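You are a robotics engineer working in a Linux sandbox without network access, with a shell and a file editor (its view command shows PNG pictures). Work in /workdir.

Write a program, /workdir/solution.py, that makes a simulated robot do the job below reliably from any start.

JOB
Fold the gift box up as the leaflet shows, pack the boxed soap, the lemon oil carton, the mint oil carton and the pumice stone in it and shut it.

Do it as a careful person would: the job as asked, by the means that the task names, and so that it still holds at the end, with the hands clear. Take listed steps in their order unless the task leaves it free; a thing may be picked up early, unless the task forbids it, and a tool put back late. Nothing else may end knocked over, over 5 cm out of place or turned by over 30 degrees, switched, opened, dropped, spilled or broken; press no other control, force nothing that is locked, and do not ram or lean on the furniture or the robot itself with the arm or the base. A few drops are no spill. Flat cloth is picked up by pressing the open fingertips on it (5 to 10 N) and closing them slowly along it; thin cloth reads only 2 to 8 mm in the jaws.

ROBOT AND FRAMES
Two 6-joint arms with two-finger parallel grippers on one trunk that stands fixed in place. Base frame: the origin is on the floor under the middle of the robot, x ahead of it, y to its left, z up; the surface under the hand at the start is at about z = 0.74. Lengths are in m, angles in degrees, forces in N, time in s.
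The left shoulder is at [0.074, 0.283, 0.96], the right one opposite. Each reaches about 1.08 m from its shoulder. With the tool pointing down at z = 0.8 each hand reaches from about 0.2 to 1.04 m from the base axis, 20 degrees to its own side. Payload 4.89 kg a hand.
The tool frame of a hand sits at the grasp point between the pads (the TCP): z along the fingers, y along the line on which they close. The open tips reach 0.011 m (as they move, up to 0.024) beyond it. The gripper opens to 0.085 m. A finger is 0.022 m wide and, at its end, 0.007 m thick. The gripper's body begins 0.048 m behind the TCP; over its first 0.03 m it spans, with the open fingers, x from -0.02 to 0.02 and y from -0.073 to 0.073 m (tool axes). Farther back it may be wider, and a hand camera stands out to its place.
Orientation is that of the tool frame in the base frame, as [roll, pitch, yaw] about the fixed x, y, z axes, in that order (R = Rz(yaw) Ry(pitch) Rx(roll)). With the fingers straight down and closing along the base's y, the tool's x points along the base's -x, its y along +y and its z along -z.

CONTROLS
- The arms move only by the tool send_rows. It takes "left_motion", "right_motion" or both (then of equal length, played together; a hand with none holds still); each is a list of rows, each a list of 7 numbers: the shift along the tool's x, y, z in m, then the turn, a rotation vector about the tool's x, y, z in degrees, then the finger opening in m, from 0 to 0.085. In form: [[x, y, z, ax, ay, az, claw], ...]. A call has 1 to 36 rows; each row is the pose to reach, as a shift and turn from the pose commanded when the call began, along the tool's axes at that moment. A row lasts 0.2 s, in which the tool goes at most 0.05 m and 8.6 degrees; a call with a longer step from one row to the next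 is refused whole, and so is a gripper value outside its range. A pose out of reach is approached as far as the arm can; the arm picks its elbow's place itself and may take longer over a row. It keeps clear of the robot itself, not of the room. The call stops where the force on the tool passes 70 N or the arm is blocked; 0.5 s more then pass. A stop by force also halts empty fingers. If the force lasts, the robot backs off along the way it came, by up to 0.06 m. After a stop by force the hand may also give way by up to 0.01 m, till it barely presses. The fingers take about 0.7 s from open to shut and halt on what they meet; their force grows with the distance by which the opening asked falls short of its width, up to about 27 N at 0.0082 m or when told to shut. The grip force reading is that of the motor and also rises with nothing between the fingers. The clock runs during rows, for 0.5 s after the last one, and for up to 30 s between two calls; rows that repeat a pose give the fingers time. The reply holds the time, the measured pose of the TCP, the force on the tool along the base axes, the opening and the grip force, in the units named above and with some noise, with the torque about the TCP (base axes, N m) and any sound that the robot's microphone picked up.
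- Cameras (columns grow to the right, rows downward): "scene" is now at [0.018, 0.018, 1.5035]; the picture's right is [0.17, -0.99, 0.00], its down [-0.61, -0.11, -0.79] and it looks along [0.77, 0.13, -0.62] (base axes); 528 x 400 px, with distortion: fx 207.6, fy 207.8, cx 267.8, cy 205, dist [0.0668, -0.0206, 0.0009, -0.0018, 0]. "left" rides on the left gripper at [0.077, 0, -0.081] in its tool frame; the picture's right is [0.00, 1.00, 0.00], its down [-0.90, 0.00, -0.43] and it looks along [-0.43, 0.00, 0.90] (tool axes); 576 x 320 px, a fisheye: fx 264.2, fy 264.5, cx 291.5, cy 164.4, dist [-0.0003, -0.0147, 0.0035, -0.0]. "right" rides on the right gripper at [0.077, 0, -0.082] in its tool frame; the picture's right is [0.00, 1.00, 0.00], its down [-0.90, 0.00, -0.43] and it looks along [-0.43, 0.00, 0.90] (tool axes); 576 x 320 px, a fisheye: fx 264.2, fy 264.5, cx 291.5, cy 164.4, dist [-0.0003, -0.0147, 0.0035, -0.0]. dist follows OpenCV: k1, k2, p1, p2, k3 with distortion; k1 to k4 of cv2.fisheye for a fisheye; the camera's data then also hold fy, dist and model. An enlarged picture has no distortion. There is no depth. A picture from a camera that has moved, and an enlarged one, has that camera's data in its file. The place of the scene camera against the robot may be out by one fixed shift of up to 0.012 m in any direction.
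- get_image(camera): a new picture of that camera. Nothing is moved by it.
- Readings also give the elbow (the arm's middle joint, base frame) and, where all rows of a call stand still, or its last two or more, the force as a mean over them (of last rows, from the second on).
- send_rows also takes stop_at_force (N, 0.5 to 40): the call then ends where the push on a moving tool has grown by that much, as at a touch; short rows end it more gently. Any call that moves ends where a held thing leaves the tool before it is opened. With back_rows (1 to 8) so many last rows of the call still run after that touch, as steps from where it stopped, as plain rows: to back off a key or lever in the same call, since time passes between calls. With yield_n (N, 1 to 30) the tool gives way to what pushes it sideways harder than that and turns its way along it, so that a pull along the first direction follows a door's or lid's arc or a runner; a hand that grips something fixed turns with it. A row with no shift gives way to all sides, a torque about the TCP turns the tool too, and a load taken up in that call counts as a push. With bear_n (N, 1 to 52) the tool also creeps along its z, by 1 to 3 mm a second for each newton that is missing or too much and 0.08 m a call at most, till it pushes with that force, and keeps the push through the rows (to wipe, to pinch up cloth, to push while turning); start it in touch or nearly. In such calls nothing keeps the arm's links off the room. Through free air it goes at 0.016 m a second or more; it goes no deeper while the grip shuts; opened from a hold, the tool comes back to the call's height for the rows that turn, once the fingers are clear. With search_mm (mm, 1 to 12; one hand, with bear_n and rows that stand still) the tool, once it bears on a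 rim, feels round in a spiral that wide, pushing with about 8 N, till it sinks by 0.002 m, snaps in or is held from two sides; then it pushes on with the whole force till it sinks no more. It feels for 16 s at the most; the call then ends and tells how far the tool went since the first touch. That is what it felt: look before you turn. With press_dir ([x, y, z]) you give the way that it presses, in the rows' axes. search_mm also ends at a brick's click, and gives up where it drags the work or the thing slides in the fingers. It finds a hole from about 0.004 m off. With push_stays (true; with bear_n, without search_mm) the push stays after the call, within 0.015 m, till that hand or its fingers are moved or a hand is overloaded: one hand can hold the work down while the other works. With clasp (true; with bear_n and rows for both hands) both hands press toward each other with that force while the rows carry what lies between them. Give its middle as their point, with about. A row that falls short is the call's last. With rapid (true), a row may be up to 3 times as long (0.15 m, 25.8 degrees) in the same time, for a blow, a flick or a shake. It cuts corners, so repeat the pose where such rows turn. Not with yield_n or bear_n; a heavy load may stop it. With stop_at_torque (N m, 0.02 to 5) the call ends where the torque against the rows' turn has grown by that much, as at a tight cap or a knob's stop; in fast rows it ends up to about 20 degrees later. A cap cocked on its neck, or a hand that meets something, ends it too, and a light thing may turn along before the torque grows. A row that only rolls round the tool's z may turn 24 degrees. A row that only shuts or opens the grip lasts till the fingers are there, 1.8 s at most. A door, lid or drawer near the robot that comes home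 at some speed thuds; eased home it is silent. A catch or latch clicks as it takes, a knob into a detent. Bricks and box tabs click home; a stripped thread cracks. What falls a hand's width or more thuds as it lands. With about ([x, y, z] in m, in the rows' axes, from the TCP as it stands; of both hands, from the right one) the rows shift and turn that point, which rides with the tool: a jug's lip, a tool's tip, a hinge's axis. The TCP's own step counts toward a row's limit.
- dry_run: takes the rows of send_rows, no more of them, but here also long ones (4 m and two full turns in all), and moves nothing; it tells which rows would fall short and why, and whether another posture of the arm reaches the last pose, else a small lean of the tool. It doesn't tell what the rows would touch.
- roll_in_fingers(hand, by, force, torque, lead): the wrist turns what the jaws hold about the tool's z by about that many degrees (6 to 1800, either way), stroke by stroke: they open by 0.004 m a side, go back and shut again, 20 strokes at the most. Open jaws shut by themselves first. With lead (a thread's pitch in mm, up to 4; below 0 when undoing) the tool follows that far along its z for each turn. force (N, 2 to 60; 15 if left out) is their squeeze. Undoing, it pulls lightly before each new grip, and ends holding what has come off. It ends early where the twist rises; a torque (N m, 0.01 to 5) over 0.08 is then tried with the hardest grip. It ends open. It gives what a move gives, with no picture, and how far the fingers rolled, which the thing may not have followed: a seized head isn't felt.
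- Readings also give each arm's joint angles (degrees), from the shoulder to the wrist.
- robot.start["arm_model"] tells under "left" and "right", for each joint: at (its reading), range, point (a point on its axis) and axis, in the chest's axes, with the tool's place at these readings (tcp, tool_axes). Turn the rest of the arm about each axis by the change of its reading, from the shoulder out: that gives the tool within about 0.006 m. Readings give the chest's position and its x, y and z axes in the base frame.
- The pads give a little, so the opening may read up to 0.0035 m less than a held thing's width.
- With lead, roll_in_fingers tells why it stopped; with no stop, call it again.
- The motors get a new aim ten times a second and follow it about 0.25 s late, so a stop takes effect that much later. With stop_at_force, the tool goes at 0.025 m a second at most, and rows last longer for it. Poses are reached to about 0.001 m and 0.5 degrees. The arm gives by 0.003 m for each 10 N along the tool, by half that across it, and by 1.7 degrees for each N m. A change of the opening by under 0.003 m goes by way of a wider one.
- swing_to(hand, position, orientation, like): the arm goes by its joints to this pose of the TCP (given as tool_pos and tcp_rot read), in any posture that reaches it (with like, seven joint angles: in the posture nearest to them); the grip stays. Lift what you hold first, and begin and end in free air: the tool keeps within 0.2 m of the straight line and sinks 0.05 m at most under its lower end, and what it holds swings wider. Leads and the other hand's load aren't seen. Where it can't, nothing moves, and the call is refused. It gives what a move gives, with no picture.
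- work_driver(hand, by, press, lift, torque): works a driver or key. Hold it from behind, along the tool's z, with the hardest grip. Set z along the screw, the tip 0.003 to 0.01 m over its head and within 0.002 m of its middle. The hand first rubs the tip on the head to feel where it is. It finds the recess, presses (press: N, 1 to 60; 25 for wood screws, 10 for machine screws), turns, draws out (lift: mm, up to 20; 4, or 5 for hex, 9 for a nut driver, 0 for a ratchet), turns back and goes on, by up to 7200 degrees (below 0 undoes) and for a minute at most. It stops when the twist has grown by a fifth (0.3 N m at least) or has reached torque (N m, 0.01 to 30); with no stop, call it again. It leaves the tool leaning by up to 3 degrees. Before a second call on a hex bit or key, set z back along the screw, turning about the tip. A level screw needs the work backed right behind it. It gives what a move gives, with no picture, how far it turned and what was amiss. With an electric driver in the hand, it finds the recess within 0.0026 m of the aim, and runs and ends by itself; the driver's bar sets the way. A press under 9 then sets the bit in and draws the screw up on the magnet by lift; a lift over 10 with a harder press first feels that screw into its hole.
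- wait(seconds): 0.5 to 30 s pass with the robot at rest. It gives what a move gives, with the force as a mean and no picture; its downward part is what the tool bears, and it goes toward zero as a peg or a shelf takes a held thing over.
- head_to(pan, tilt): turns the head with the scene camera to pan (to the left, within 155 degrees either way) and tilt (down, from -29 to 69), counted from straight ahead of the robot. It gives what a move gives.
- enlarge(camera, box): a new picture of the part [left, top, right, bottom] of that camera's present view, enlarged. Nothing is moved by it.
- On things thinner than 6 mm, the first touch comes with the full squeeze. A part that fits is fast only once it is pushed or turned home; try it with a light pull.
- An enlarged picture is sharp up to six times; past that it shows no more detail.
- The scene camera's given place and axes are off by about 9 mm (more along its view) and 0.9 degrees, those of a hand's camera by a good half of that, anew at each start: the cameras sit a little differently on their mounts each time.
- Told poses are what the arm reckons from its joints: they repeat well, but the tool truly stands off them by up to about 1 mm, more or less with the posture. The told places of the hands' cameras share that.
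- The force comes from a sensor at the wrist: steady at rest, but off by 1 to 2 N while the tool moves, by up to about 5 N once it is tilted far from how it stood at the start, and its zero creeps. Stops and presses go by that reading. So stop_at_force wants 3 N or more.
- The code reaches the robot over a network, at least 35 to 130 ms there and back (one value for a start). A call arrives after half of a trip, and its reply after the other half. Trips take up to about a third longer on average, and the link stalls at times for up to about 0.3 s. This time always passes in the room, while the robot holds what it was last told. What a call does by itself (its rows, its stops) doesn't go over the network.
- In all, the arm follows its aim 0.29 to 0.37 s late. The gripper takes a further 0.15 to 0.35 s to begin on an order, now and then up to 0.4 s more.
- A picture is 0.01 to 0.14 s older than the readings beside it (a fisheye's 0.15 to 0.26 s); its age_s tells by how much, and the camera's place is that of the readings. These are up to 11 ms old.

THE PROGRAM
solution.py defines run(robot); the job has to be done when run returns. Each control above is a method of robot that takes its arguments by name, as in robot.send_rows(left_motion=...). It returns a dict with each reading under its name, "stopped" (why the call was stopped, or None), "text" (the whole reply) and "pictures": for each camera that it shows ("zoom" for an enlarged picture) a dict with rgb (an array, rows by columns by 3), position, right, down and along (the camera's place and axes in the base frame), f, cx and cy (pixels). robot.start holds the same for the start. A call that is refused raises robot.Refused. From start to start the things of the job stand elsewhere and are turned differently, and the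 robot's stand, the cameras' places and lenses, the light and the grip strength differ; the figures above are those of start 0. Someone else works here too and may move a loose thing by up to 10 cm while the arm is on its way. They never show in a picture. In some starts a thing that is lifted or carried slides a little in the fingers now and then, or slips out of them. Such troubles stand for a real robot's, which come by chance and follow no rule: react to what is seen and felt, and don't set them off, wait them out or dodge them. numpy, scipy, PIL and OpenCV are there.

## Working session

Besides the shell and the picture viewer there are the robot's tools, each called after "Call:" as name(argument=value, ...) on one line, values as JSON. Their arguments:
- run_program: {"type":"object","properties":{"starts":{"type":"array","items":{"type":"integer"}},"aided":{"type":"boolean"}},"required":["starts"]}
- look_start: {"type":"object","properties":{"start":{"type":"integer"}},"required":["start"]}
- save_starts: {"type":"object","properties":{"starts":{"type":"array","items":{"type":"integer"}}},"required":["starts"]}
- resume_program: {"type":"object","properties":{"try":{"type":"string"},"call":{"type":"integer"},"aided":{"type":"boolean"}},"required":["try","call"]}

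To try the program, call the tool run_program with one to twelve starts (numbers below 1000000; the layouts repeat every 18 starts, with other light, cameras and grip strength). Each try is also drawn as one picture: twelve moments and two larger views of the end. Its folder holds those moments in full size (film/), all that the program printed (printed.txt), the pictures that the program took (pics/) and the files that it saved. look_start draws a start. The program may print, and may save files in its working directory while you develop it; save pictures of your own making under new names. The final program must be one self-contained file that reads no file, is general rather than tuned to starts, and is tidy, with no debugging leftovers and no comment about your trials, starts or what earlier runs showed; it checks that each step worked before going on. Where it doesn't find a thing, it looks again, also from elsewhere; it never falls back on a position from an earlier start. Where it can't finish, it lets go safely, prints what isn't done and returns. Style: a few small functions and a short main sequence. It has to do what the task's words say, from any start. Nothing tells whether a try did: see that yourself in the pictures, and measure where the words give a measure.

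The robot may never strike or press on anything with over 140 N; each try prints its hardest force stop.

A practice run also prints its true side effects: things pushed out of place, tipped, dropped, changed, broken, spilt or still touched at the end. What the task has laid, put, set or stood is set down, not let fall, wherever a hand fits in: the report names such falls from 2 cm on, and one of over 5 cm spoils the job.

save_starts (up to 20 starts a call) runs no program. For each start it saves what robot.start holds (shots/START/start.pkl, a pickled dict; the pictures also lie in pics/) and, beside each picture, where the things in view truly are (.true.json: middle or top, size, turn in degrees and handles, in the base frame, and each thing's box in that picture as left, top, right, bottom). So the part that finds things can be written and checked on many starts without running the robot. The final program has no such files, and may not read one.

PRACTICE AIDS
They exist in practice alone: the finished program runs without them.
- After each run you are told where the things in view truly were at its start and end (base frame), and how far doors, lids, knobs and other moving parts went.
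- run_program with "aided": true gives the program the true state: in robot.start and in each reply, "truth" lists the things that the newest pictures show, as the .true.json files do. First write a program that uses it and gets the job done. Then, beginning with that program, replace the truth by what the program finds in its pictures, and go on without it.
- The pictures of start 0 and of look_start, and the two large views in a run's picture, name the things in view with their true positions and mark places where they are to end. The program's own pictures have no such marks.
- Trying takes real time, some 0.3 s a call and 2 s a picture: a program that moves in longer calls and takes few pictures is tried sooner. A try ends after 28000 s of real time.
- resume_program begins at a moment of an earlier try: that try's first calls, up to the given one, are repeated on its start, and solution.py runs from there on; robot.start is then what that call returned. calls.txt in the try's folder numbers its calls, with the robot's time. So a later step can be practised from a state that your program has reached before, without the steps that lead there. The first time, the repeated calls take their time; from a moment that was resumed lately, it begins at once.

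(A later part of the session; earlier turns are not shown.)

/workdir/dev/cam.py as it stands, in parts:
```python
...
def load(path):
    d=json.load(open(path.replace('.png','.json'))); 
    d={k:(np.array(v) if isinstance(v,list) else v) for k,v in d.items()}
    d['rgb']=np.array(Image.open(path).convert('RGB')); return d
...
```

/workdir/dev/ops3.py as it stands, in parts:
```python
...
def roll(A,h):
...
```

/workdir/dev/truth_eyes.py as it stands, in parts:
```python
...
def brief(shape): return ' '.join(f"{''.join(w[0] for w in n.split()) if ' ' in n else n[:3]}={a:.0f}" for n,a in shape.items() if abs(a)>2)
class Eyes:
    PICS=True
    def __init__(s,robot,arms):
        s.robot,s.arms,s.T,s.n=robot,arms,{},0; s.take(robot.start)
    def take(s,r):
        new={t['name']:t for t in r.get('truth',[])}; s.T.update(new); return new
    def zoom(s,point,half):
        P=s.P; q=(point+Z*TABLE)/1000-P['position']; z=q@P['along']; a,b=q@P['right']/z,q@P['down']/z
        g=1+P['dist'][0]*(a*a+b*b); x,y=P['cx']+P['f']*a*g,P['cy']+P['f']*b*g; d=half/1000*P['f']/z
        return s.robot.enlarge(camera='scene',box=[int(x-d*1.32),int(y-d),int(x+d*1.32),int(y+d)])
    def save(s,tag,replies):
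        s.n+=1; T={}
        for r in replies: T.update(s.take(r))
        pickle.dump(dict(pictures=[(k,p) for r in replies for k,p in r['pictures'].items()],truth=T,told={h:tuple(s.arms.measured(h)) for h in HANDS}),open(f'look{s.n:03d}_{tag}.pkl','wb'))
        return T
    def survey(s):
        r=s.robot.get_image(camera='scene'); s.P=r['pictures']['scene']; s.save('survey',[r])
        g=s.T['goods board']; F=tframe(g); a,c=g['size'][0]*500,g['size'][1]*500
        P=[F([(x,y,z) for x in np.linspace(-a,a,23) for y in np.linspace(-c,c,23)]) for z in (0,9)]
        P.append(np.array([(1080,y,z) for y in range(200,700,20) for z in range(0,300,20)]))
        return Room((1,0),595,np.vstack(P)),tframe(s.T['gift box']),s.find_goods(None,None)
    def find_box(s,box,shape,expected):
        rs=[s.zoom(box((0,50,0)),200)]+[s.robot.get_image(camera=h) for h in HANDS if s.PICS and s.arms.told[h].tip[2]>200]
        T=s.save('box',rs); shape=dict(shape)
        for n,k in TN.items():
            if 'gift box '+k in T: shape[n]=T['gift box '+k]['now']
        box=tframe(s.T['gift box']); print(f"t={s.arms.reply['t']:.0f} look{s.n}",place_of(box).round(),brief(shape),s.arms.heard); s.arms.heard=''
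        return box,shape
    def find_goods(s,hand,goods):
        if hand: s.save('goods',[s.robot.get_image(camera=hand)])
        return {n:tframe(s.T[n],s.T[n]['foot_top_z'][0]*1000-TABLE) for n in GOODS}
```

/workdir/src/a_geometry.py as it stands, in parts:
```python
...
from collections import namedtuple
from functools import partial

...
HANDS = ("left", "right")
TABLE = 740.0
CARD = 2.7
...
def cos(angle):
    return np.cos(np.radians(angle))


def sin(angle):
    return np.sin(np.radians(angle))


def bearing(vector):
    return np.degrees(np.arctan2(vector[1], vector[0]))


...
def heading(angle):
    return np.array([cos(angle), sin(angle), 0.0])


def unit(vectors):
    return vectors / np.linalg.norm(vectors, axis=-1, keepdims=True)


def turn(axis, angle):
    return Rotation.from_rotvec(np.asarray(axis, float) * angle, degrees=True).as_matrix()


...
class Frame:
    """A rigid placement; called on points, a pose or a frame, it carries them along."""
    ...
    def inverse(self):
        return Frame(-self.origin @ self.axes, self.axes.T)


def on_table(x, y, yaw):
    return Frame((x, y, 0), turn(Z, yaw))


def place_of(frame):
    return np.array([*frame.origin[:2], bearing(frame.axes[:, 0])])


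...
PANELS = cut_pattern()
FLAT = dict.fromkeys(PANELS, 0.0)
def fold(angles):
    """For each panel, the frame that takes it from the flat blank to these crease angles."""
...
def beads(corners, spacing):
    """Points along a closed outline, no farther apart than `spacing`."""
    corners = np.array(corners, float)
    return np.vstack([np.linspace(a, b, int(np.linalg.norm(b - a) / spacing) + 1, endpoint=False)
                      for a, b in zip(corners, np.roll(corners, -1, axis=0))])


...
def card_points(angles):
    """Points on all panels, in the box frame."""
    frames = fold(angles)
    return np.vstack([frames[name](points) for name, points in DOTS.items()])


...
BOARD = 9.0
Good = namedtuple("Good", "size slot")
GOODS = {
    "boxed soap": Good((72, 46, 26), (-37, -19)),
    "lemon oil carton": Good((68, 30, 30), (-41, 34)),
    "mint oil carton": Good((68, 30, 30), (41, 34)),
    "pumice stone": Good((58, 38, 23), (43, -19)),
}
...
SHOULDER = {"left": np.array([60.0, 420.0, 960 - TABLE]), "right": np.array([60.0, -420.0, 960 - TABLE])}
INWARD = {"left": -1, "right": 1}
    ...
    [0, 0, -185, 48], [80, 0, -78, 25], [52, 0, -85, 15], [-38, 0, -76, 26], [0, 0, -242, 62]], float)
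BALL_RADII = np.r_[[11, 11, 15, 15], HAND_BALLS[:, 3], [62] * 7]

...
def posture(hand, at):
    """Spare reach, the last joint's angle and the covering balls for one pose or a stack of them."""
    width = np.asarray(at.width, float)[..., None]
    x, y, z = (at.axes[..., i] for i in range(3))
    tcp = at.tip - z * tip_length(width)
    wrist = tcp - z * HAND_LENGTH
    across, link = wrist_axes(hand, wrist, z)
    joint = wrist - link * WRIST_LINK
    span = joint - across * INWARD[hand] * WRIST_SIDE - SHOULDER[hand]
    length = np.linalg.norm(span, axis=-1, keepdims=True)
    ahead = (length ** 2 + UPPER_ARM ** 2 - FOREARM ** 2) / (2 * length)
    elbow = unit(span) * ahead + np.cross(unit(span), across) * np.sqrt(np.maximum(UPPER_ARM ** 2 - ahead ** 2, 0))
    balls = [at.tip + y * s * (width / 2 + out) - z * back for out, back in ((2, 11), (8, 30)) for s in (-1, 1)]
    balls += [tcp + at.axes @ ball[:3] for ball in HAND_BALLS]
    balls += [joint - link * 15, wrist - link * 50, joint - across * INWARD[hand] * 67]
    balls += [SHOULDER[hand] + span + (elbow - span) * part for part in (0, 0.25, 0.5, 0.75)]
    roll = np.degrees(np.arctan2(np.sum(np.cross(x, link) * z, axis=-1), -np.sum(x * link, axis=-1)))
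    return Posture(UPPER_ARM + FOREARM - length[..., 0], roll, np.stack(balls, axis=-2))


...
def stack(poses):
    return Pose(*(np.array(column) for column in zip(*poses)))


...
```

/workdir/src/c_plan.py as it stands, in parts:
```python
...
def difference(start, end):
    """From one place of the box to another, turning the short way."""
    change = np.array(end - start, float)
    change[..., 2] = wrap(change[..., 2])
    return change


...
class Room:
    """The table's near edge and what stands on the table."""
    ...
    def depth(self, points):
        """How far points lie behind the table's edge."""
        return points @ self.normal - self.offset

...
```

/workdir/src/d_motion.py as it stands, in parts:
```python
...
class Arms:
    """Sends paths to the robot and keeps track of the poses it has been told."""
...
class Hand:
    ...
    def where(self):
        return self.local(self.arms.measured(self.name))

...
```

View /workdir/dev/o.png

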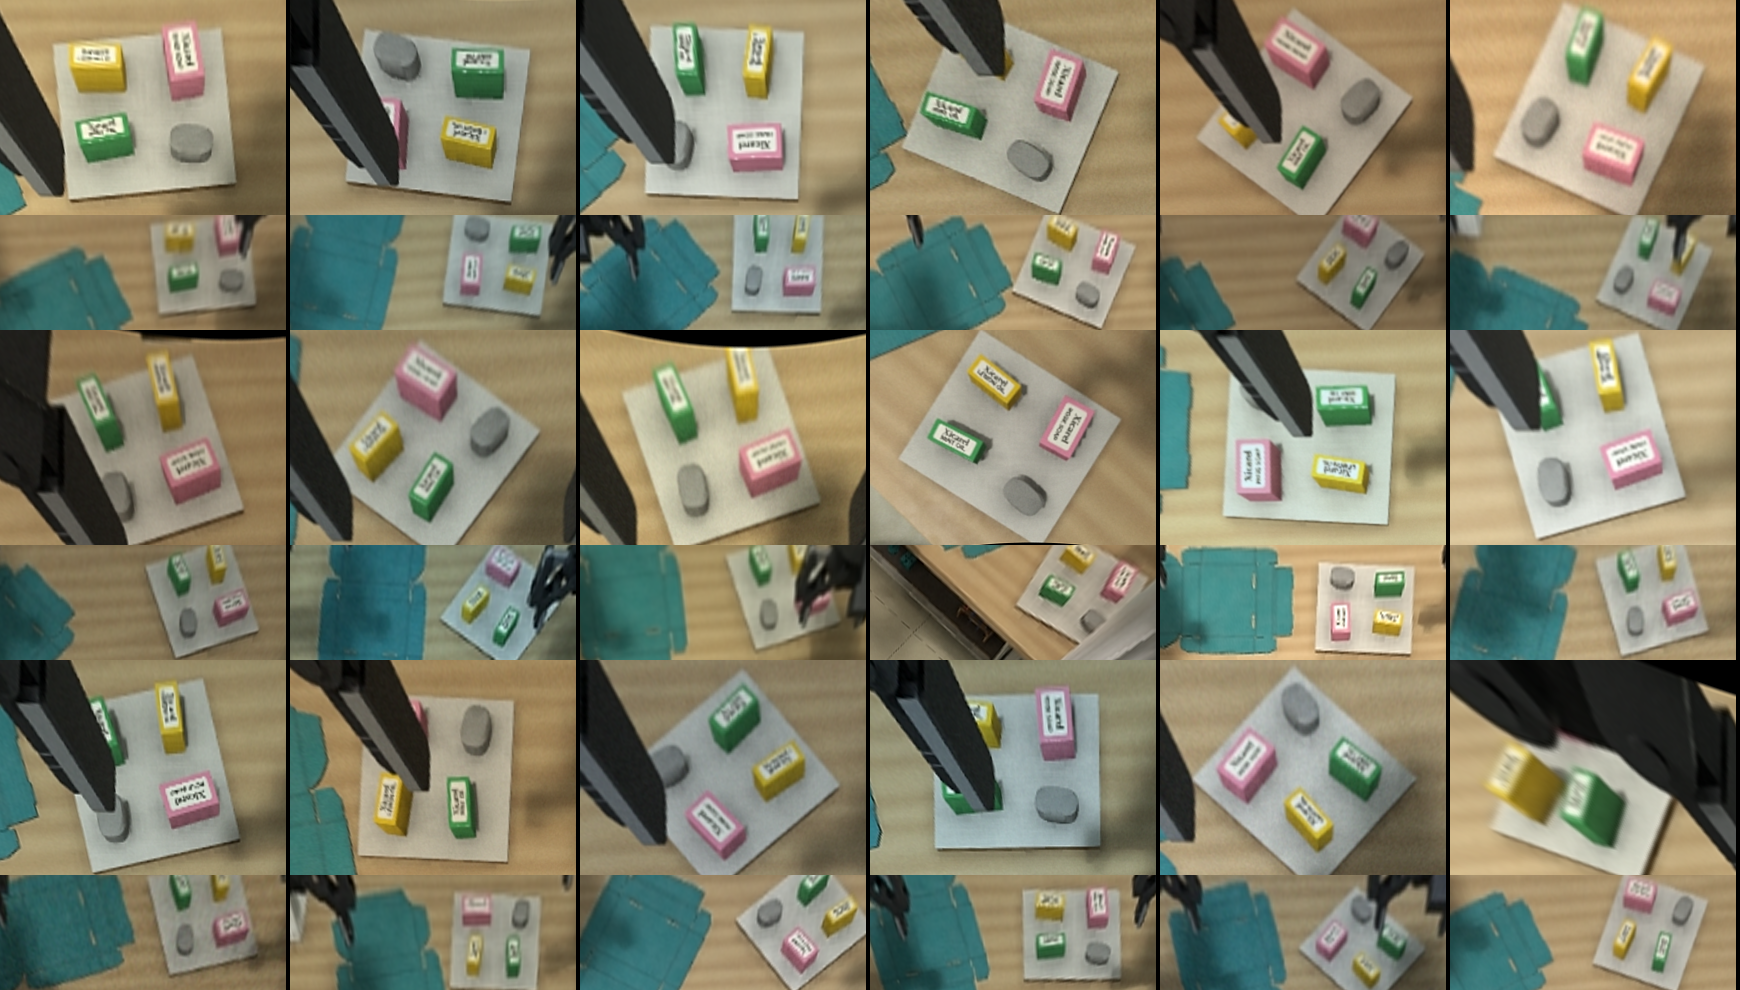

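```bash
cd /workdir; python3 - <<'E'
p='src/a_geometry.py'; s=open(p).read()
s=s.replace('''def turn(axis, angle):
    return Rotation.from_rotvec(np.asarray(axis, float) * angle, degrees=True).as_matrix()
''','''def turn(axis, angle):
    return cv2.Rodrigues(np.radians(np.asarray(axis, float) * angle))[0]
''')
s=s.replace("HAND_BALLS[:, 3], [62] * 7]","HAND_BALLS[:, 3], [62] * 7, [80] * 3]")
s=s.replace('''for part in (0, 0.25, 0.5, 0.75)]
''','''for part in (0, 0.25, 0.5, 0.75)]
    balls += [SHOULDER[hand] + elbow + across * INWARD[hand] * 10]
    balls += [SHOULDER[hand] + elbow * part + across * INWARD[hand] * 138 for part in (1, 0.7)]
''')
open(p,'w').write(s)
E
cat > src/g_vision.py <<'E'


# ---------------------------------------------------------------- seeing

WOOD = np.array([185.0, 150.0, 105.0])
OUTLINES = {name: beads([(x, y, 0) for x, y in panel.outline], 9) for name, panel in PANELS.items()}


def disc(radius):
    return cv2.getStructuringElement(cv2.MORPH_ELLIPSE, (2 * radius + 1,) * 2)


def morph(mask, operation, radius):
    return cv2.morphologyEx(mask.astype(np.uint8), operation, disc(radius)) > 0


def sample(image, pixels):
    return ndimage.map_coordinates(image, pixels[:, ::-1].T, order=1, mode="nearest")


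def blobs(mask):
    """The connected parts of a mask, the largest first."""
    count, labels, stats, _ = cv2.connectedComponentsWithStats(mask.astype(np.uint8))
    return [labels == label for label in 1 + np.argsort(-stats[1:, cv2.CC_STAT_AREA])[:12]]


def shares(rgb):
    """Red, green and blue as parts of a pixel's brightness."""
    return np.moveaxis((rgb + 3) / (rgb + 3).sum(-1, keepdims=True), -1, 0)


def is_card(rgb):
    red, green, blue = shares(rgb)
    return (red < 0.275) & (blue - green < 0.06) & (green - blue < 0.10)


def is_wood(rgb):
    red, green, blue = shares(rgb)
    return (abs(red - blue - 0.185) < 0.06) & (abs(green - 0.34) < 0.016) & (rgb[..., 0] > 50)


def mount(values):
    """A small shift and turn of a camera."""
    return Frame(values[:3], turn(values[3:], 1))


class View:
    """A picture with its camera's place, balanced in colour, and the parts of it that the arms hide."""

    def __init__(self, camera, picture, error, gain, arms):
        self.camera, self.lens = camera, picture
        axes = np.column_stack([picture[axis] for axis in ("right", "down", "along")])
        self.told = Frame(1000 * np.array(picture["position"]) - Z * TABLE, Rotation.from_matrix(axes).as_matrix())
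        self.place = self.told(mount(error))
        self.rgb = cv2.GaussianBlur(np.float32(picture["rgb"] * gain), (0, 0), 0.7)
        self.clear = self.unhidden(arms)
        self.card = morph(is_card(self.rgb) & self.clear, cv2.MORPH_CLOSE, 2)

    def project(self, points):
        x, y, z = np.moveaxis(self.place.inverse()(points), -1, 0)
        lens, off_axis = self.lens, np.hypot(x, y) + 1e-9
        if lens.get("model") == "fisheye":
            angle = np.arctan2(off_axis, z)
            scale = angle * np.polyval([*lens["dist"][::-1], 1], np.minimum(angle, 1.5) ** 2) / off_axis
            x, y = x * scale, y * scale
        else:
            x, y = x / np.maximum(z, 1), y / np.maximum(z, 1)
            if "dist" in lens:
                k1, k2, p1, p2, k3 = lens["dist"]
                square = np.minimum(x * x + y * y, 3)
                scale = np.polyval([k3, k2, k1, 1], square) + 2 * p1 * y + 2 * p2 * x
                x, y = x * scale + p2 * square, y * scale + p1 * square
        return np.stack([lens["cx"] + lens["f"] * x, lens["cy"] + lens.get("fy", lens["f"]) * y], axis=-1)

    def fill(self, polygons):
        """A mask of polygons in space."""
        mask = np.zeros(self.rgb.shape[:2], np.uint8)
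        for polygon in polygons:
            cv2.fillPoly(mask, [np.int32(np.clip(self.project(polygon), -5000, 5000) * 8)], 1, shift=3)
        return mask > 0

    def unhidden(self, arms):
        def ring(centre, radius):
            first = unit(np.cross(centre - self.place.origin, self.place.axes[:, 0]))
            second = unit(np.cross(centre - self.place.origin, first))
            return [centre + radius * (first * cos(angle) + second * sin(angle)) for angle in range(0, 360, 20)]
        rings = []
        for hand, balls in arms.items():
            radii = BALL_RADII[:4] + 3 if hand == self.camera else BALL_RADII + 14
            rings += [ring(centre, radius) for centre, radius in zip(balls, radii)
                      if self.place.inverse()(centre)[2] > radius]
        clear = ~self.fill(rings) & morph(self.lens["rgb"].max(-1) > 6, cv2.MORPH_ERODE, 3)
        return cv2.erode(np.uint8(clear), disc(2), borderValue=0) > 0

    def plan_view(self, centre, half, step):
        """The picture laid on the level plane through `centre`: its colours, clear parts and points."""
        offsets = np.arange(-half, half, step)
        points = centre + np.stack([*np.meshgrid(offsets, offsets), np.zeros((len(offsets),) * 2)], axis=-1)
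        pixels = np.float32(self.project(points))
        return (cv2.remap(self.rgb, pixels, None, cv2.INTER_LINEAR),
                cv2.remap(np.uint8(self.clear), pixels, None, cv2.INTER_NEAREST) > 0, points)

    def faces(self, box, shape):
        """For each panel, the outline of the face that is turned to the camera, on the flat blank."""
        frames, eye = fold(shape), box.inverse()(self.place.origin)
        return {name: outline + Z * CARD * (frames[name].inverse()(eye)[2] > 0) for name, outline in OUTLINES.items()}

    def silhouette(self, box, shape):
        frames = fold(shape)
        mask = self.fill(box(frames[name](face)) for name, face in self.faces(box, shape).items())
        return morph(mask, cv2.MORPH_CLOSE, 2)

    def mismatch(self, box, shape):
        """The area by which the box, so placed and folded, differs from the picture, against its own."""
        mask = self.silhouette(box, shape)
        return np.sum((mask != self.card) & self.clear) / np.sum(mask | ~mask.any())

    def contour(self, box, shape):
        """For each panel, those points of its outline that bound the box in the clear part of the picture."""
        frames, edge = fold(shape), ~morph(self.silhouette(box, shape), cv2.MORPH_ERODE, 2) & self.clear
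        return {name: face[sample(np.float32(edge), self.project(box(frames[name](face)))) > 0.5]
                for name, face in self.faces(box, shape).items()}

    @cached_property
    def field(self):
        """The distance to the card's edge in pixels, at twice the picture's size; negative on the card."""
        card = np.uint8(morph(is_card(cv2.resize(self.rgb, None, fx=2, fy=2)), cv2.MORPH_CLOSE, 4))
        outside, inside = (cv2.distanceTransform(mask, cv2.DIST_L2, 5) for mask in (1 - card, card))
        return cv2.GaussianBlur(outside - inside, (0, 0), 1.5) / 2

    def misses(self, contour, box, frames):
        points = np.vstack([frames[name](points) for name, points in contour.items()])
        return sample(self.field, 2 * self.project(box(points)) + 0.5)


def fit_card(views, model, values, spreads, scales):
    """Adjusts the values, from which `model` makes a box and its shape, till its contour fits the views."""
    def misses(values):
        box, shape = model(values)
        frames = fold(shape)
        return np.concatenate([view.misses(contour, box, frames) for view, contour in zip(views, contours)])

    expected = values = np.array(values, float)
    spreads = np.array(spreads, float)
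    for scale in scales:
        contours = [view.contour(*model(values)) for view in views]
        miss = misses(values)
        slopes = np.array([misses(values + step) - miss for step in 0.05 * np.eye(len(values))]) / 0.05
        weighted = slopes / (1 + (miss / scale) ** 2) ** 2 / (2 * scale ** 2)
        values = values - np.linalg.solve(weighted @ slopes.T + np.diag(spreads ** -2.0),
                                          weighted @ miss + (values - expected) / spreads ** 2)
    return values, np.mean(abs(misses(values)) < 2.5) if len(miss) > 30 else 0.0


def fit_box(views, box, shape):
    """The box's place and crease angles, and the part of its contour that fits."""
    def model(values):
        return on_table(*values[:3]), {**shape, **dict(zip(bent, values[3:]))}
    bent = [name for name, angle in shape.items() if abs(angle) > 3 or "ear" in name and shape[PANELS[name].parent] > 3]
    values, fitting = fit_card(views, model, [*place_of(box), *(shape[name] for name in bent)],
                               [20, 20, 8] + [4] * len(bent), (8, 4, 2, 1, 1))
    return *model(values), fitting


def search_box(view, shape):
    """The rough place of the box anywhere in a view, or None."""
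    _, _, points = view.plan_view(np.zeros(3), 1400, 6)
    on_card = sample(np.float32(view.card), view.project(points.reshape(-1, 3))).reshape(points.shape[:2]) > 0.5
    on_card &= view.place.inverse()(points)[..., 2] > 0.6 * np.linalg.norm(points - view.place.origin, axis=-1)
    found = []
    for blob in blobs(morph(on_card, cv2.MORPH_OPEN, 3))[:2]:
        seen, middle = view.project(points[blob]).mean(0), points[blob].mean(0)
        slope = (view.project(middle + [X, Y]) - view.project(middle)).T
        for yaw in range(0, 360, 10):
            shift = np.linalg.solve(slope, seen - np.argwhere(view.silhouette(on_table(*middle[:2], yaw), shape)).mean(0)[::-1])
            box = on_table(*middle[:2] + shift, yaw)
            found.append((view.mismatch(box, shape), box))
    if not found:
        return None
    _, box = min(found, key=lambda option: option[0])
    mask = view.silhouette(box, shape)
    return box if np.mean(view.card[mask]) > 0.6 else None
E
sed -i 's/from functools import partial/from functools import cached_property, partial/' src/a_geometry.py
cat > dev/v.py <<'E'
import os; os.environ['OMP_NUM_THREADS']='1'; os.environ['OPENBLAS_NUM_THREADS']='1'
import glob,pickle,json,time,sys
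for f in sorted(glob.glob('/workdir/src/*.py')): exec(compile(open(f).read(),f,'exec'))
from PIL import Image
np.set_printoptions(precision=1,suppress=True,linewidth=170)
def shot(i):
    s=pickle.load(open(f'/workdir/shots/{i}/start.pkl','rb'))
    T={t['name']:t for c in ('scene','left','right') for t in json.load(open(f'/workdir/shots/{i}/pics/000_{c}.true.json'))['things']}
    class R: start=s
    return s,T,Arms(R)
def tplace(t): return np.array([t['centre'][0]*1000,t['centre'][1]*1000,t['yaw']])
def sheet(ims,nc,path='/workdir/dev/o.png',scale=1):
    ims=[cv2.resize(np.uint8(np.clip(m,0,255)),None,fx=scale,fy=scale,interpolation=cv2.INTER_AREA if scale<1 else cv2.INTER_NEAREST) for m in ims]
    h=max(m.shape[0] for m in ims); w=max(m.shape[1] for m in ims); W=Image.new('RGB',(w*nc,h*((len(ims)+nc-1)//nc)))
    for i,m in enumerate(ims): W.paste(Image.fromarray(m),(w*(i%nc),h*(i//nc)))
    W.save(path)
E
cat > /tmp/t1.py <<'E'
exec(open('/workdir/dev/v.py').read())
for i in range(18):
    s,T,A=shot(i); balls={h:A.balls(h) for h in HANDS}; box=on_table(*tplace(T['gift box'])); out=f'{i:2d}'
    for c in ('scene','left','right'):
        v=View(c,s['pictures'][c],np.zeros(6),1,balls)
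        def col(P):
            q=v.project(P); ok=sample(np.float32(v.clear),q)>.9
            return np.median([sample(v.rgb[...,k],q[ok]) for k in range(3)],1) if ok.sum()>5 else np.full(3,np.nan)
        card=col(box(card_points(FLAT)*[.8,.8,1]))
        wood=col(np.array([box.origin+heading(bearing(box.origin)+a)*r for a in range(-80,81,5) for r in (300,330)]))
        g=WOOD/wood; out+=f' | {wood.round()} {(card*g).round()} {(shares(card*g)*100).round()}'
        if c=='scene': m=np.median(v.rgb[v.clear],0); out+=f' med {(shares(m*g)*100).round()}'
    print(out)
E
python3 /tmp/t1.py 2>&1 | grep -v Warn
```

```text
 0 | [149. 126.  89.] [ 65. 126. 120.] [21. 40. 38.] med [37. 34. 28.] | [160. 138.  97.] [ 69. 133. 125.] [21. 41. 38.] | [159. 136.  93.] [ 81. 153. 149.] [21. 40. 39.]
 1 | [131. 129. 105.] [ 66. 127. 114.] [22. 41. 37.] med [39. 35. 26.] | [151. 145. 114.] [ 64. 124. 116.] [21. 41. 38.] | [119. 127. 103.] [ 80. 132. 116.] [25. 40. 35.]
 2 | [146. 141. 111.] [ 61. 116. 103.] [22. 41. 37.] med [38. 34. 28.] | [195. 169. 129.] [ 59. 112. 102.] [22. 41. 37.] | [174. 158. 120.] [52. 98. 91.] [22. 40. 38.]
 3 | [170. 144. 104.] [ 59. 115. 109.] [21. 40. 38.] med [38. 34. 28.] | [185. 157. 111.] [ 60. 113. 107.] [22. 40. 38.] | [159. 139. 100.] [ 58. 112. 105.] [21. 41. 38.]
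 4 | [131. 110.  79.] [ 53. 110. 106.] [20. 41. 39.] med [37. 35. 28.] | [174. 144. 102.] [ 56. 109. 104.] [21. 40. 39.] | [163. 133.  93.] [ 55. 107.  99.] [21. 41. 38.]
 5 | [152. 135. 100.] [ 66. 127. 120.] [21. 40. 38.] med [37. 35. 29.] | [158. 136. 100.] [ 75. 140. 130.] [22. 40. 38.] | [171. 153. 111.] [ 81. 140. 127.] [23. 40. 36.]
 6 | [126. 112.  81.] [ 52. 107. 103.] [20. 40. 39.] med [39. 34. 27.] | [127. 107.  71.] [ 52. 108. 105.] [20. 41. 39.] | [82. 86. 73.] [101. 150. 114.] [28. 41. 31.]
 7 | [124. 130. 107.] [ 58. 116. 103.] [21. 42. 37.] med [37. 35. 28.] | [163. 138.  98.] [ 63. 124. 120.] [21. 40. 39.] | [127. 111.  88.] [ 70. 138. 123.] [21. 42. 37.]
 8 | [154. 136.  94.] [ 66. 126. 117.] [22. 41. 38.] med [37. 35. 28.] | [200. 170. 115.] [ 64. 122. 113.] [22. 41. 38.] | [185. 160. 108.] [ 61. 114. 107.] [22. 40. 38.]
 9 | [151. 126.  94.] [ 69. 129. 115.] [22. 41. 37.] med [38. 35. 27.] | [144. 127.  95.] [ 69. 129. 119.] [22. 40. 38.] | [157. 135.  98.] [ 65. 125. 120.] [21. 40. 39.]
10 | [198. 166. 119.] [ 68. 127. 120.] [22. 40. 38.] med [38. 34. 28.] | [207. 176. 130.] [ 66. 121. 110.] [23. 41. 37.] | [162. 156. 120.] [ 75. 137. 124.] [23. 41. 37.]
11 | [157. 142. 106.] [ 64. 118. 111.] [22. 40. 38.] med [39. 34. 28.] | [181. 161. 125.] [ 60. 117. 106.] [22. 41. 37.] | [172. 155. 118.] [ 70. 132. 120.] [22. 41. 37.]
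12 | [131. 112.  80.] [ 63. 125. 119.] [21. 41. 39.] med [37. 35. 28.] | [149. 130.  94.] [ 63. 125. 120.] [21. 40. 39.] | [155. 143. 106.] [ 61. 118. 112.] [21. 40. 38.]
13 | [148. 130.  94.] [ 58. 115. 108.] [21. 41. 38.] med [37. 35. 28.] | [152. 131.  93.] [ 61. 121. 115.] [21. 41. 38.] | [159. 135.  92.] [ 63. 121. 114.] [22. 40. 38.]
14 | [153. 133. 103.] [ 65. 127. 118.] [21. 41. 38.] med [38. 35. 28.] | [146. 122.  88.] [ 67. 133. 128.] [21. 40. 39.] | [85. 79. 67.] [100. 191. 166.] [22. 42. 36.]
15 | [148. 131.  98.] [ 62. 122. 115.] [21. 41. 38.] med [37. 35. 28.] | [159. 159. 123.] [ 64. 117. 110.] [22. 40. 38.] | [142. 139. 111.] [ 59. 117. 110.] [21. 41. 38.]
16 | [137. 124.  96.] [ 65. 126. 119.] [21. 40. 38.] med [37. 34. 29.] | [143. 131. 102.] [ 63. 125. 120.] [21. 40. 39.] | [157. 142. 111.] [ 63. 121. 115.] [21. 40. 38.]
17 | [162. 138. 101.] [ 65. 127. 123.] [21. 40. 39.] med [37. 34. 28.] | [149. 137. 106.] [ 66. 131. 122.] [21. 41. 38.] | [144. 129.  98.] [ 86. 154. 139.] [23. 41. 37.]
```

```bash
cd /workdir; python3 - <<'E'
p='src/g_vision.py'; s=open(p).read()
s=s.replace("WOOD = np.array([185.0, 150.0, 105.0])\n","CARD_COLOUR = np.array([63.0, 122.0, 115.0])\nROOM_COLOUR = np.array([135.0, 123.0, 100.0])\n")
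old=s[s.index("        card = np.uint8(morph(is_card(cv2.resize"):s.index("        outside, inside =")]
s=s.replace(old,'''        rgb = cv2.resize(self.rgb, None, fx=2, fy=2)
        redness, card = rgb @ np.float32([2, -1, -1]), morph(is_card(rgb), cv2.MORPH_CLOSE, 4)
        halfway = (cv2.erode(redness, disc(6)) + cv2.dilate(redness, disc(6))) / 2
        card = morph(card, cv2.MORPH_ERODE, 2) | morph(card, cv2.MORPH_DILATE, 3) & (redness < halfway)
        card = np.uint8(morph(card, cv2.MORPH_CLOSE, 4))
''')
s+='''

def search_room(view, box):
    """The table's near edge and what stands on it, and the middle of the board with the goods."""
    rgb, clear, points = view.plan_view(box.origin, 900, 5)
    blank = sample(np.float32(view.silhouette(box, FLAT)), view.project(points.reshape(-1, 3))).reshape(clear.shape) > 0
    wood = blobs(morph(is_wood(rgb) & clear, cv2.MORPH_OPEN, 2) | blank)[0] & ~blank
    corners = cv2.boxPoints(cv2.minAreaRect(np.float32(points[wood][:, :2])))
    normal = max(unit(corners - np.roll(corners, 1, axis=0)), key=lambda side: side @ box.origin[:2])
    # The table's front face shows as a strip before its edge.
    offset = np.percentile(points[wood][:, :2] @ normal, 0.3) + 20
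    table = cv2.fillConvexPoly(np.zeros(wood.shape, np.uint8), cv2.convexHull(np.argwhere(wood)[:, ::-1]), 1)
    covered = morph(table, cv2.MORPH_ERODE, 4) & clear & ~is_wood(rgb) & ~morph(blank, cv2.MORPH_DILATE, 2)
    obstacles, board = [], None
    for blob in blobs(morph(morph(covered, cv2.MORPH_OPEN, 2), cv2.MORPH_CLOSE, 6)):
        if board is None and np.sum(is_good(rgb, "boxed soap")[blob]) > 20:
            blob = ndimage.binary_fill_holes(blob)
            board, heights = points[blob].mean(0), [0, BOARD]
        else:
            blob, heights = blob & ~morph(blob, cv2.MORPH_ERODE, 2), range(0, 301, 20)
        obstacles += [points[::2, ::2][blob[::2, ::2]] + Z * height for height in heights]
    return (Room(normal, offset, np.vstack(obstacles)), board) if board is not None else (None, None)


def is_good(rgb, name):
    """The pixels that have the colour of one of the goods."""
    red, green, blue = shares(rgb)
    lit = rgb.sum(-1) > 110
    colours = {"boxed soap": (red - green > 0.09) & (blue > green - 0.015) & lit,
               "lemon oil carton": (green - blue > 0.2) & (red > green) & lit,
               "mint oil carton": (green - blue > 0.11) & (green - red > 0.13) & lit}
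    if name in colours:
        return colours[name]
    cartons = morph(np.any(list(colours.values()), axis=0), cv2.MORPH_CLOSE, 14)
    light = np.where(is_card(rgb), np.float32(190), rgb[..., 0])
    shade = light / cv2.morphologyEx(cv2.blur(light, (5, 5)), cv2.MORPH_CLOSE, np.ones((55, 55)))
    grey = (abs(red - blue) < 0.07) & (abs(red - green) < 0.05) & lit & (shade < 0.84)
    return morph(grey & ~morph(cartons, cv2.MORPH_DILATE, 5), cv2.MORPH_OPEN, 5)


def fit_good(view, name, outline):
    """The place of a good whose outline, laid on the level of its top, is this; and the misfit."""
    (length, width, height), top = GOODS[name].size, outline[0, 2]
    radius = GOODS[name].rounding
    ways = np.array([heading(angle) for angle in range(0, 360, 15)])
    foot = (view.place.origin - outline.mean(0)) * height / (view.place.origin[2] - top + height)
    reach = (outline @ ways.T).max(0) - np.maximum(ways @ foot, 0)
    middle = 2 * reach @ ways / len(ways)
    yaws = np.arange(180)
    angles = np.arange(0, 360, 15) - yaws[:, None]
    misses = reach - ways @ middle - radius - (length / 2 - radius) * abs(cos(angles)) - (width / 2 - radius) * abs(sin(angles))
    misfits = np.hypot(misses.std(1), misses.mean(1) / 2)
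    return misfits.min(), Frame(middle + Z * (top - height), turn(Z, yaws[misfits.argmin()]))


def search_good(view, name, around, half):
    """The frame of one of the goods, standing at the level of `around`, or None."""
    rgb, clear, points = view.plan_view(around + Z * GOODS[name].size[2], half, 1.5)
    mask = morph(morph(is_good(rgb, name) & clear, cv2.MORPH_OPEN, 1), cv2.MORPH_CLOSE, 7)
    found = [fit_good(view, name, points[blob]) for blob in blobs(mask) if blob.sum() > 200]
    misfit, frame = min(found, key=lambda option: option[0], default=(np.inf, None))
    return frame if misfit < 4 else None
'''
open(p,'w').write(s)
p='src/a_geometry.py'; s=open(p).read()
s=s.replace('"size slot")','"size rounding slot")').replace("26), (-37","26), 2, (-37").replace("30), (-41","30), 2, (-41").replace("30), (41","30), 2, (41").replace("23), (43","23), 15, (43")
open(p,'w').write(s)
E
cat > /tmp/t2.py <<'E'
exec(open('/workdir/dev/v.py').read())
ims=[]
for i in range(18):
    s,T,A=shot(i); balls={h:A.balls(h) for h in HANDS}; P=s['pictures']['scene']; t=time.time()
    v=View('scene',P,np.zeros(6),ROOM_COLOUR/np.median(P['rgb'],(0,1)),balls)
    box=search_box(v,FLAT); t1=time.time()-t
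    if box is None: print(i,'none'); ims.append(v.rgb); continue
    gain=CARD_COLOUR/np.median(P['rgb'][v.silhouette(box,FLAT)&v.card],0)
    v=View('scene',P,np.zeros(6),gain,balls); t=time.time()
    box,_,fit=fit_box([v],box,FLAT); t2=time.time()-t; t=time.time()
    room,board=search_room(v,box)
    print(i,difference(tplace(T['gift box']),place_of(box)),'%.2f'%fit,'t %.1f %.1f %.1f'%(t1,t2,time.time()-t),end=' ')
    rgb,clear,pts=v.plan_view(box.origin,900,5); rgb[~clear]*=.4; rgb[is_wood(rgb)&clear,2]=0
    if room:
        print(round(bearing(room.normal)),round(room.offset),board,tplace(T['goods board']) if 'goods board' in T else '',len(room.obstacles.data))
        for q,c in ((room.ground.data,(255,0,255)),(room.tall,(255,0,0))):
            ij=np.int32((q[:,:2]-pts[0,0,:2])/5+.5); rgb[ij[:,1],ij[:,0]]=c
        rgb[abs(room.depth(pts))<3]=(0,0,255)
    else: print('no room')
    ims.append(np.rot90(rgb)[40:260,::-1][:,30:330])
sheet(ims,6)
E
python3 /tmp/t2.py 2>&1 | tail -30
```

```text
0 [22.3  6.1 -0.1] 1.00 t 0.7 0.2 0.1 -1 597 [914.8 -93.7   0. ]  1954
1 [30.2 -1.1  0.6] 0.84 t 0.5 0.1 0.1 1 597 [ 850.7 -137.2    0. ] [ 814. -141.   -8.] 2332
2 [19.  18.3 -0.1] 1.00 t 0.4 0.1 0.1 1 599 [ 876.7 -177.2    0. ]  2392
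3 [ 7.4 -1.4  0.2] 1.00 t 0.3 0.1 0.1 1 685 [869.  -98.5   0. ] [854. -91. 157.] 1532
4 [ 8.3 10.1  0.3] 0.99 t 0.5 0.1 0.1 0 591 [ 931.9 -169.8    0. ]  1938
5 [ 53.3  94.1 176.7] 0.85 t 0.3 0.1 0.1 0 581 [ 862.4 -101.1    0. ]  3080
6 [10.3  3.2  0.6] 1.00 t 0.5 0.1 0.1 0 590 [ 912.  -170.9    0. ]  2272
7 [ -1.3 -31.8   0.5] 1.00 t 0.5 0.1 0.1 0 579 [ 829.  -143.6    0. ] [ 829. -154. -126.] 2452
8 [35.5  5.3 -0.4] 1.00 t 0.2 0.1 0.1 no room
9 none
10 [-12.8  -1.3   0.1] 1.00 t 0.4 0.1 0.1 0 621 [ 788.8 -108.2    0. ] [ 791. -107.   -3.] 2692
11 [ 7.2 10.8  0.4] 0.99 t 0.5 0.1 0.1 1 590 [ 835.  -128.2    0. ]  3316
12 none
13 [-7.7 -4.7 -0.4] 1.00 t 0.6 0.1 0.1 -1 569 [881.7 -56.5   0. ] [890. -51. -92.] 2302
14 [-69.4  16.1 176.3] 0.63 t 0.6 0.1 0.1 -1 588 [ 922.2 -240.5    0. ]  3064
15 [ 0.3  5.4 -0.4] 1.00 t 0.4 0.1 0.0 -1 578 [ 826.4 -101.3    0. ] [ 824. -100. -179.] 1018
16 [-127.6  -33.4 -175.1] 0.65 t 0.5 0.1 0.1 -1 559 [ 811.2 -117.8    0. ]  2484
17 [-1.5  7.4  0.8] 1.00 t 0.4 0.1 0.1 1 585 [ 809.1 -103.9    0. ]  2530
```

View /workdir/dev/o.png

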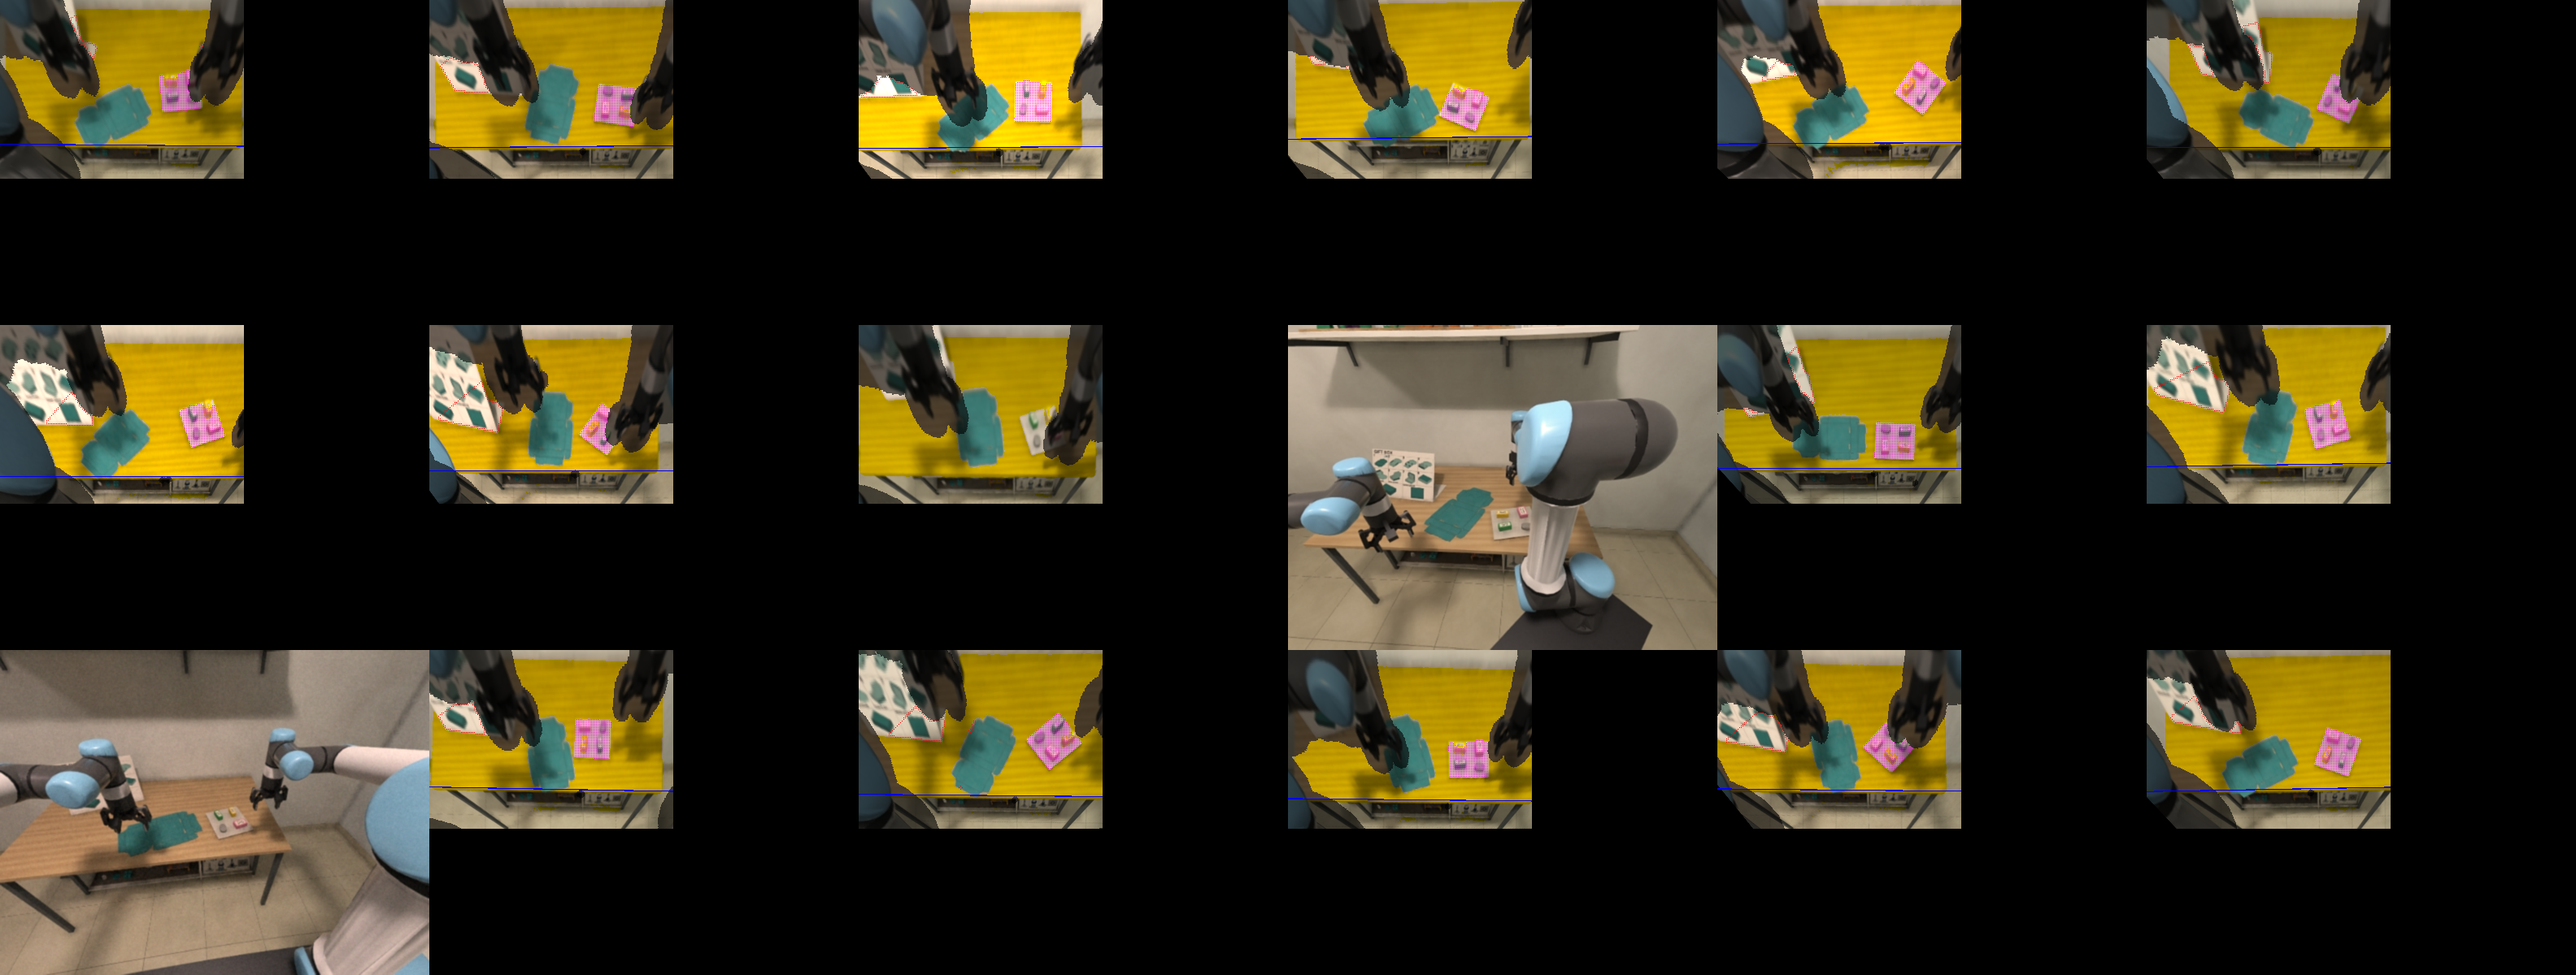

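```bash
cd /workdir; python3 - <<'E'
p='src/g_vision.py'; s=open(p).read()
s=s.replace("ROOM_COLOUR = np.array([135.0, 123.0, 100.0])","ROOM_COLOUR = np.array([126.0, 123.0, 110.0])")
old=s[s.index("    if not found:\n        return None\n    _, box"):s.index("def search_room")]
s=s.replace(old,'''    fits = [fit_box([view], box, shape)[0] for _, box in sorted(found, key=lambda option: option[0])[:5]]
    box = min(fits, key=lambda box: view.mismatch(box, shape), default=None)
    return box if box and view.mismatch(box, shape) < 0.5 else None


''')
s=s.replace('''    table = cv2.fillConvexPoly(np.zeros(wood.shape, np.uint8), cv2.convexHull(np.argwhere(wood)[:, ::-1]), 1)
    covered = morph(table, cv2.MORPH_ERODE, 4) & clear''','''    table = cv2.fillConvexPoly(np.zeros(wood.shape, np.uint8), np.int32((corners - points[0, 0, :2]) / 5), 1)
    covered = morph(table, cv2.MORPH_ERODE, 10) & clear''')
s+='''

class Eyes:
    """Takes pictures, and knows how each camera sits on its mount and tints what it sees."""

    def __init__(self, robot, arms):
        self.robot, self.arms = robot, arms
        self.errors = {camera: np.zeros(6) for camera in ("scene", *HANDS)}
        self.gains, self.wide = {}, None

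    def view(self, camera, picture=None):
        picture = picture or self.robot.get_image(camera=camera)["pictures"][camera]
        gain = self.gains.get(camera, ROOM_COLOUR / np.median(picture["rgb"], (0, 1)) if camera == "scene" else 1)
        return View(camera, picture, self.errors[camera], gain, {hand: self.arms.balls(hand) for hand in HANDS})

    def overview(self):
        self.wide = self.view("scene")
        return self.wide

    def close_up(self, points):
        """An enlarged picture from the scene camera that takes these points in."""
        pixels, size = self.wide.project(points), np.array(self.wide.rgb.shape[1::-1])
        half = size * min(0.5, max((np.ptp(pixels, axis=0) + 22) / size) / 2)
        middle = np.clip((pixels.min(0) + pixels.max(0)) / 2, half, size - half)
        reply = self.robot.enlarge(camera="scene", box=[int(edge) for edge in (*middle - half, *middle + half)])
        return self.view("scene", reply["pictures"]["zoom"])

    def balanced(self, view, box):
        """The same picture, with its camera's tint taken out by the known colour of the card."""
        blank = morph(view.silhouette(box, FLAT), cv2.MORPH_ERODE, 3) & view.clear
        if blank.any():
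            self.gains[view.camera] = CARD_COLOUR / np.median(view.lens["rgb"][blank], axis=0)
        return self.view(view.camera, view.lens)

    def calibrate(self, views, box):
        """Fits the flat blank's place and the errors of all mounts to views from several sides."""
        def model(values):
            self.errors = dict(zip(self.errors, values[3:].reshape(-1, 6)))
            for view in views:
                view.place = view.told(mount(self.errors[view.camera]))
            return on_table(*values[:3]), FLAT
        spreads = [60, 60, 5] + [9, 9, 12, 0.9, 0.9, 0.9] + [5, 5, 6, 0.5, 0.5, 0.5] * 2
        values, fitting = fit_card(views, model, [*place_of(box), *np.zeros(18)], spreads,
                                   (30, 20, 12, 8, 4, 2, 1, 1, 1))
        return model(values)[0], fitting
'''
open(p,'w').write(s)
E
cat > /tmp/t3.py <<'E'
exec(open('/workdir/dev/v.py').read())
def L(n): return pickle.load(open(glob.glob(f'/workdir/runs/044_start13/look{n:03d}_*')[0],'rb'))
class A:
    def balls(s,h): return posture(h,Pose(*s.told[h])).balls
a=A(); E=Eyes(None,a)
def views(d): a.told=d['told']; return [E.view('scene' if k=='zoom' else k,p) for k,p in d['pictures']]
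v=views(L(1))[0]; box=search_box(v,FLAT); v=E.balanced(v,box); print(place_of(box))
d=L(2); V=[E.balanced(v,box) for v in views(d)]; t=time.time()
box,f=E.calibrate(V,box); print(place_of(box),tplace(d['truth']['gift box']),f,time.time()-t,E.errors)
ims=[]
def draw(v,box,shape):
    m=cv2.resize(v.rgb,None,fx=2,fy=2); m[cv2.resize(np.uint8(v.clear),None,fx=2,fy=2)==0]*=.5; fr=fold(shape); c=v.contour(box,shape)
    P=np.vstack([fr[n](p) for n,p in c.items()]); r=v.misses(c,box,fr)
    for q,e in zip(v.project(box(P))*2+.5,r): cv2.circle(m,tuple(np.int32(q+.5)),2,(255,0,0) if e>.7 else (0,0,255) if e<-.7 else (255,255,255),-1)
    print(len(r),'%.2f %.2f'%(np.median(r),r.std()))
    return m
ims=[draw(v,box,FLAT) for v in V]
shape=dict(FLAT)
for n in (3,4,5,6,7,8,20,33):
    d=L(n); V=views(d); t=time.time(); tp=tplace(d['truth']['gift box'])
    if n==4: shape['left side']=83
    if n>4: box=on_table(*tp+[4,-5,2])
    box,shape,f=fit_box(V,box,shape); print(n,difference(tp,place_of(box)),'%.2f'%f,{k:round(x) for k,x in shape.items() if x},[round(v.mismatch(box,shape),3) for v in V],'%.1fs'%(time.time()-t))
    if n==3: ims.append(draw(V[0],box,shape))
sheet(ims,2,scale=.8)
E
python3 /tmp/t3.py 2>&1 | tail -30
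```

```text
Traceback (most recent call last):
  File "/tmp/t3.py", line 7, in <module>
    v=views(L(1))[0]; box=search_box(v,FLAT); v=E.balanced(v,box); print(place_of(box))
                                                ~~~~~~~~~~^^^^^^^
  File "/workdir/src/g_vision.py", line 277, in balanced
    blank = morph(view.silhouette(box, FLAT), cv2.MORPH_ERODE, 3) & view.clear
                  ~~~~~~~~~~~~~~~^^^^^^^^^^^
  File "/workdir/src/g_vision.py", line 111, in silhouette
    mask = self.fill(box(frames[name](face)) for name, face in self.faces(box, shape).items())
                                                               ~~~~~~~~~~^^^^^^^^^^^^
  File "/workdir/src/g_vision.py", line 106, in faces
    frames, eye = fold(shape), box.inverse()(self.place.origin)
                               ^^^^^^^^^^^
AttributeError: 'NoneType' object has no attribute 'inverse'
```

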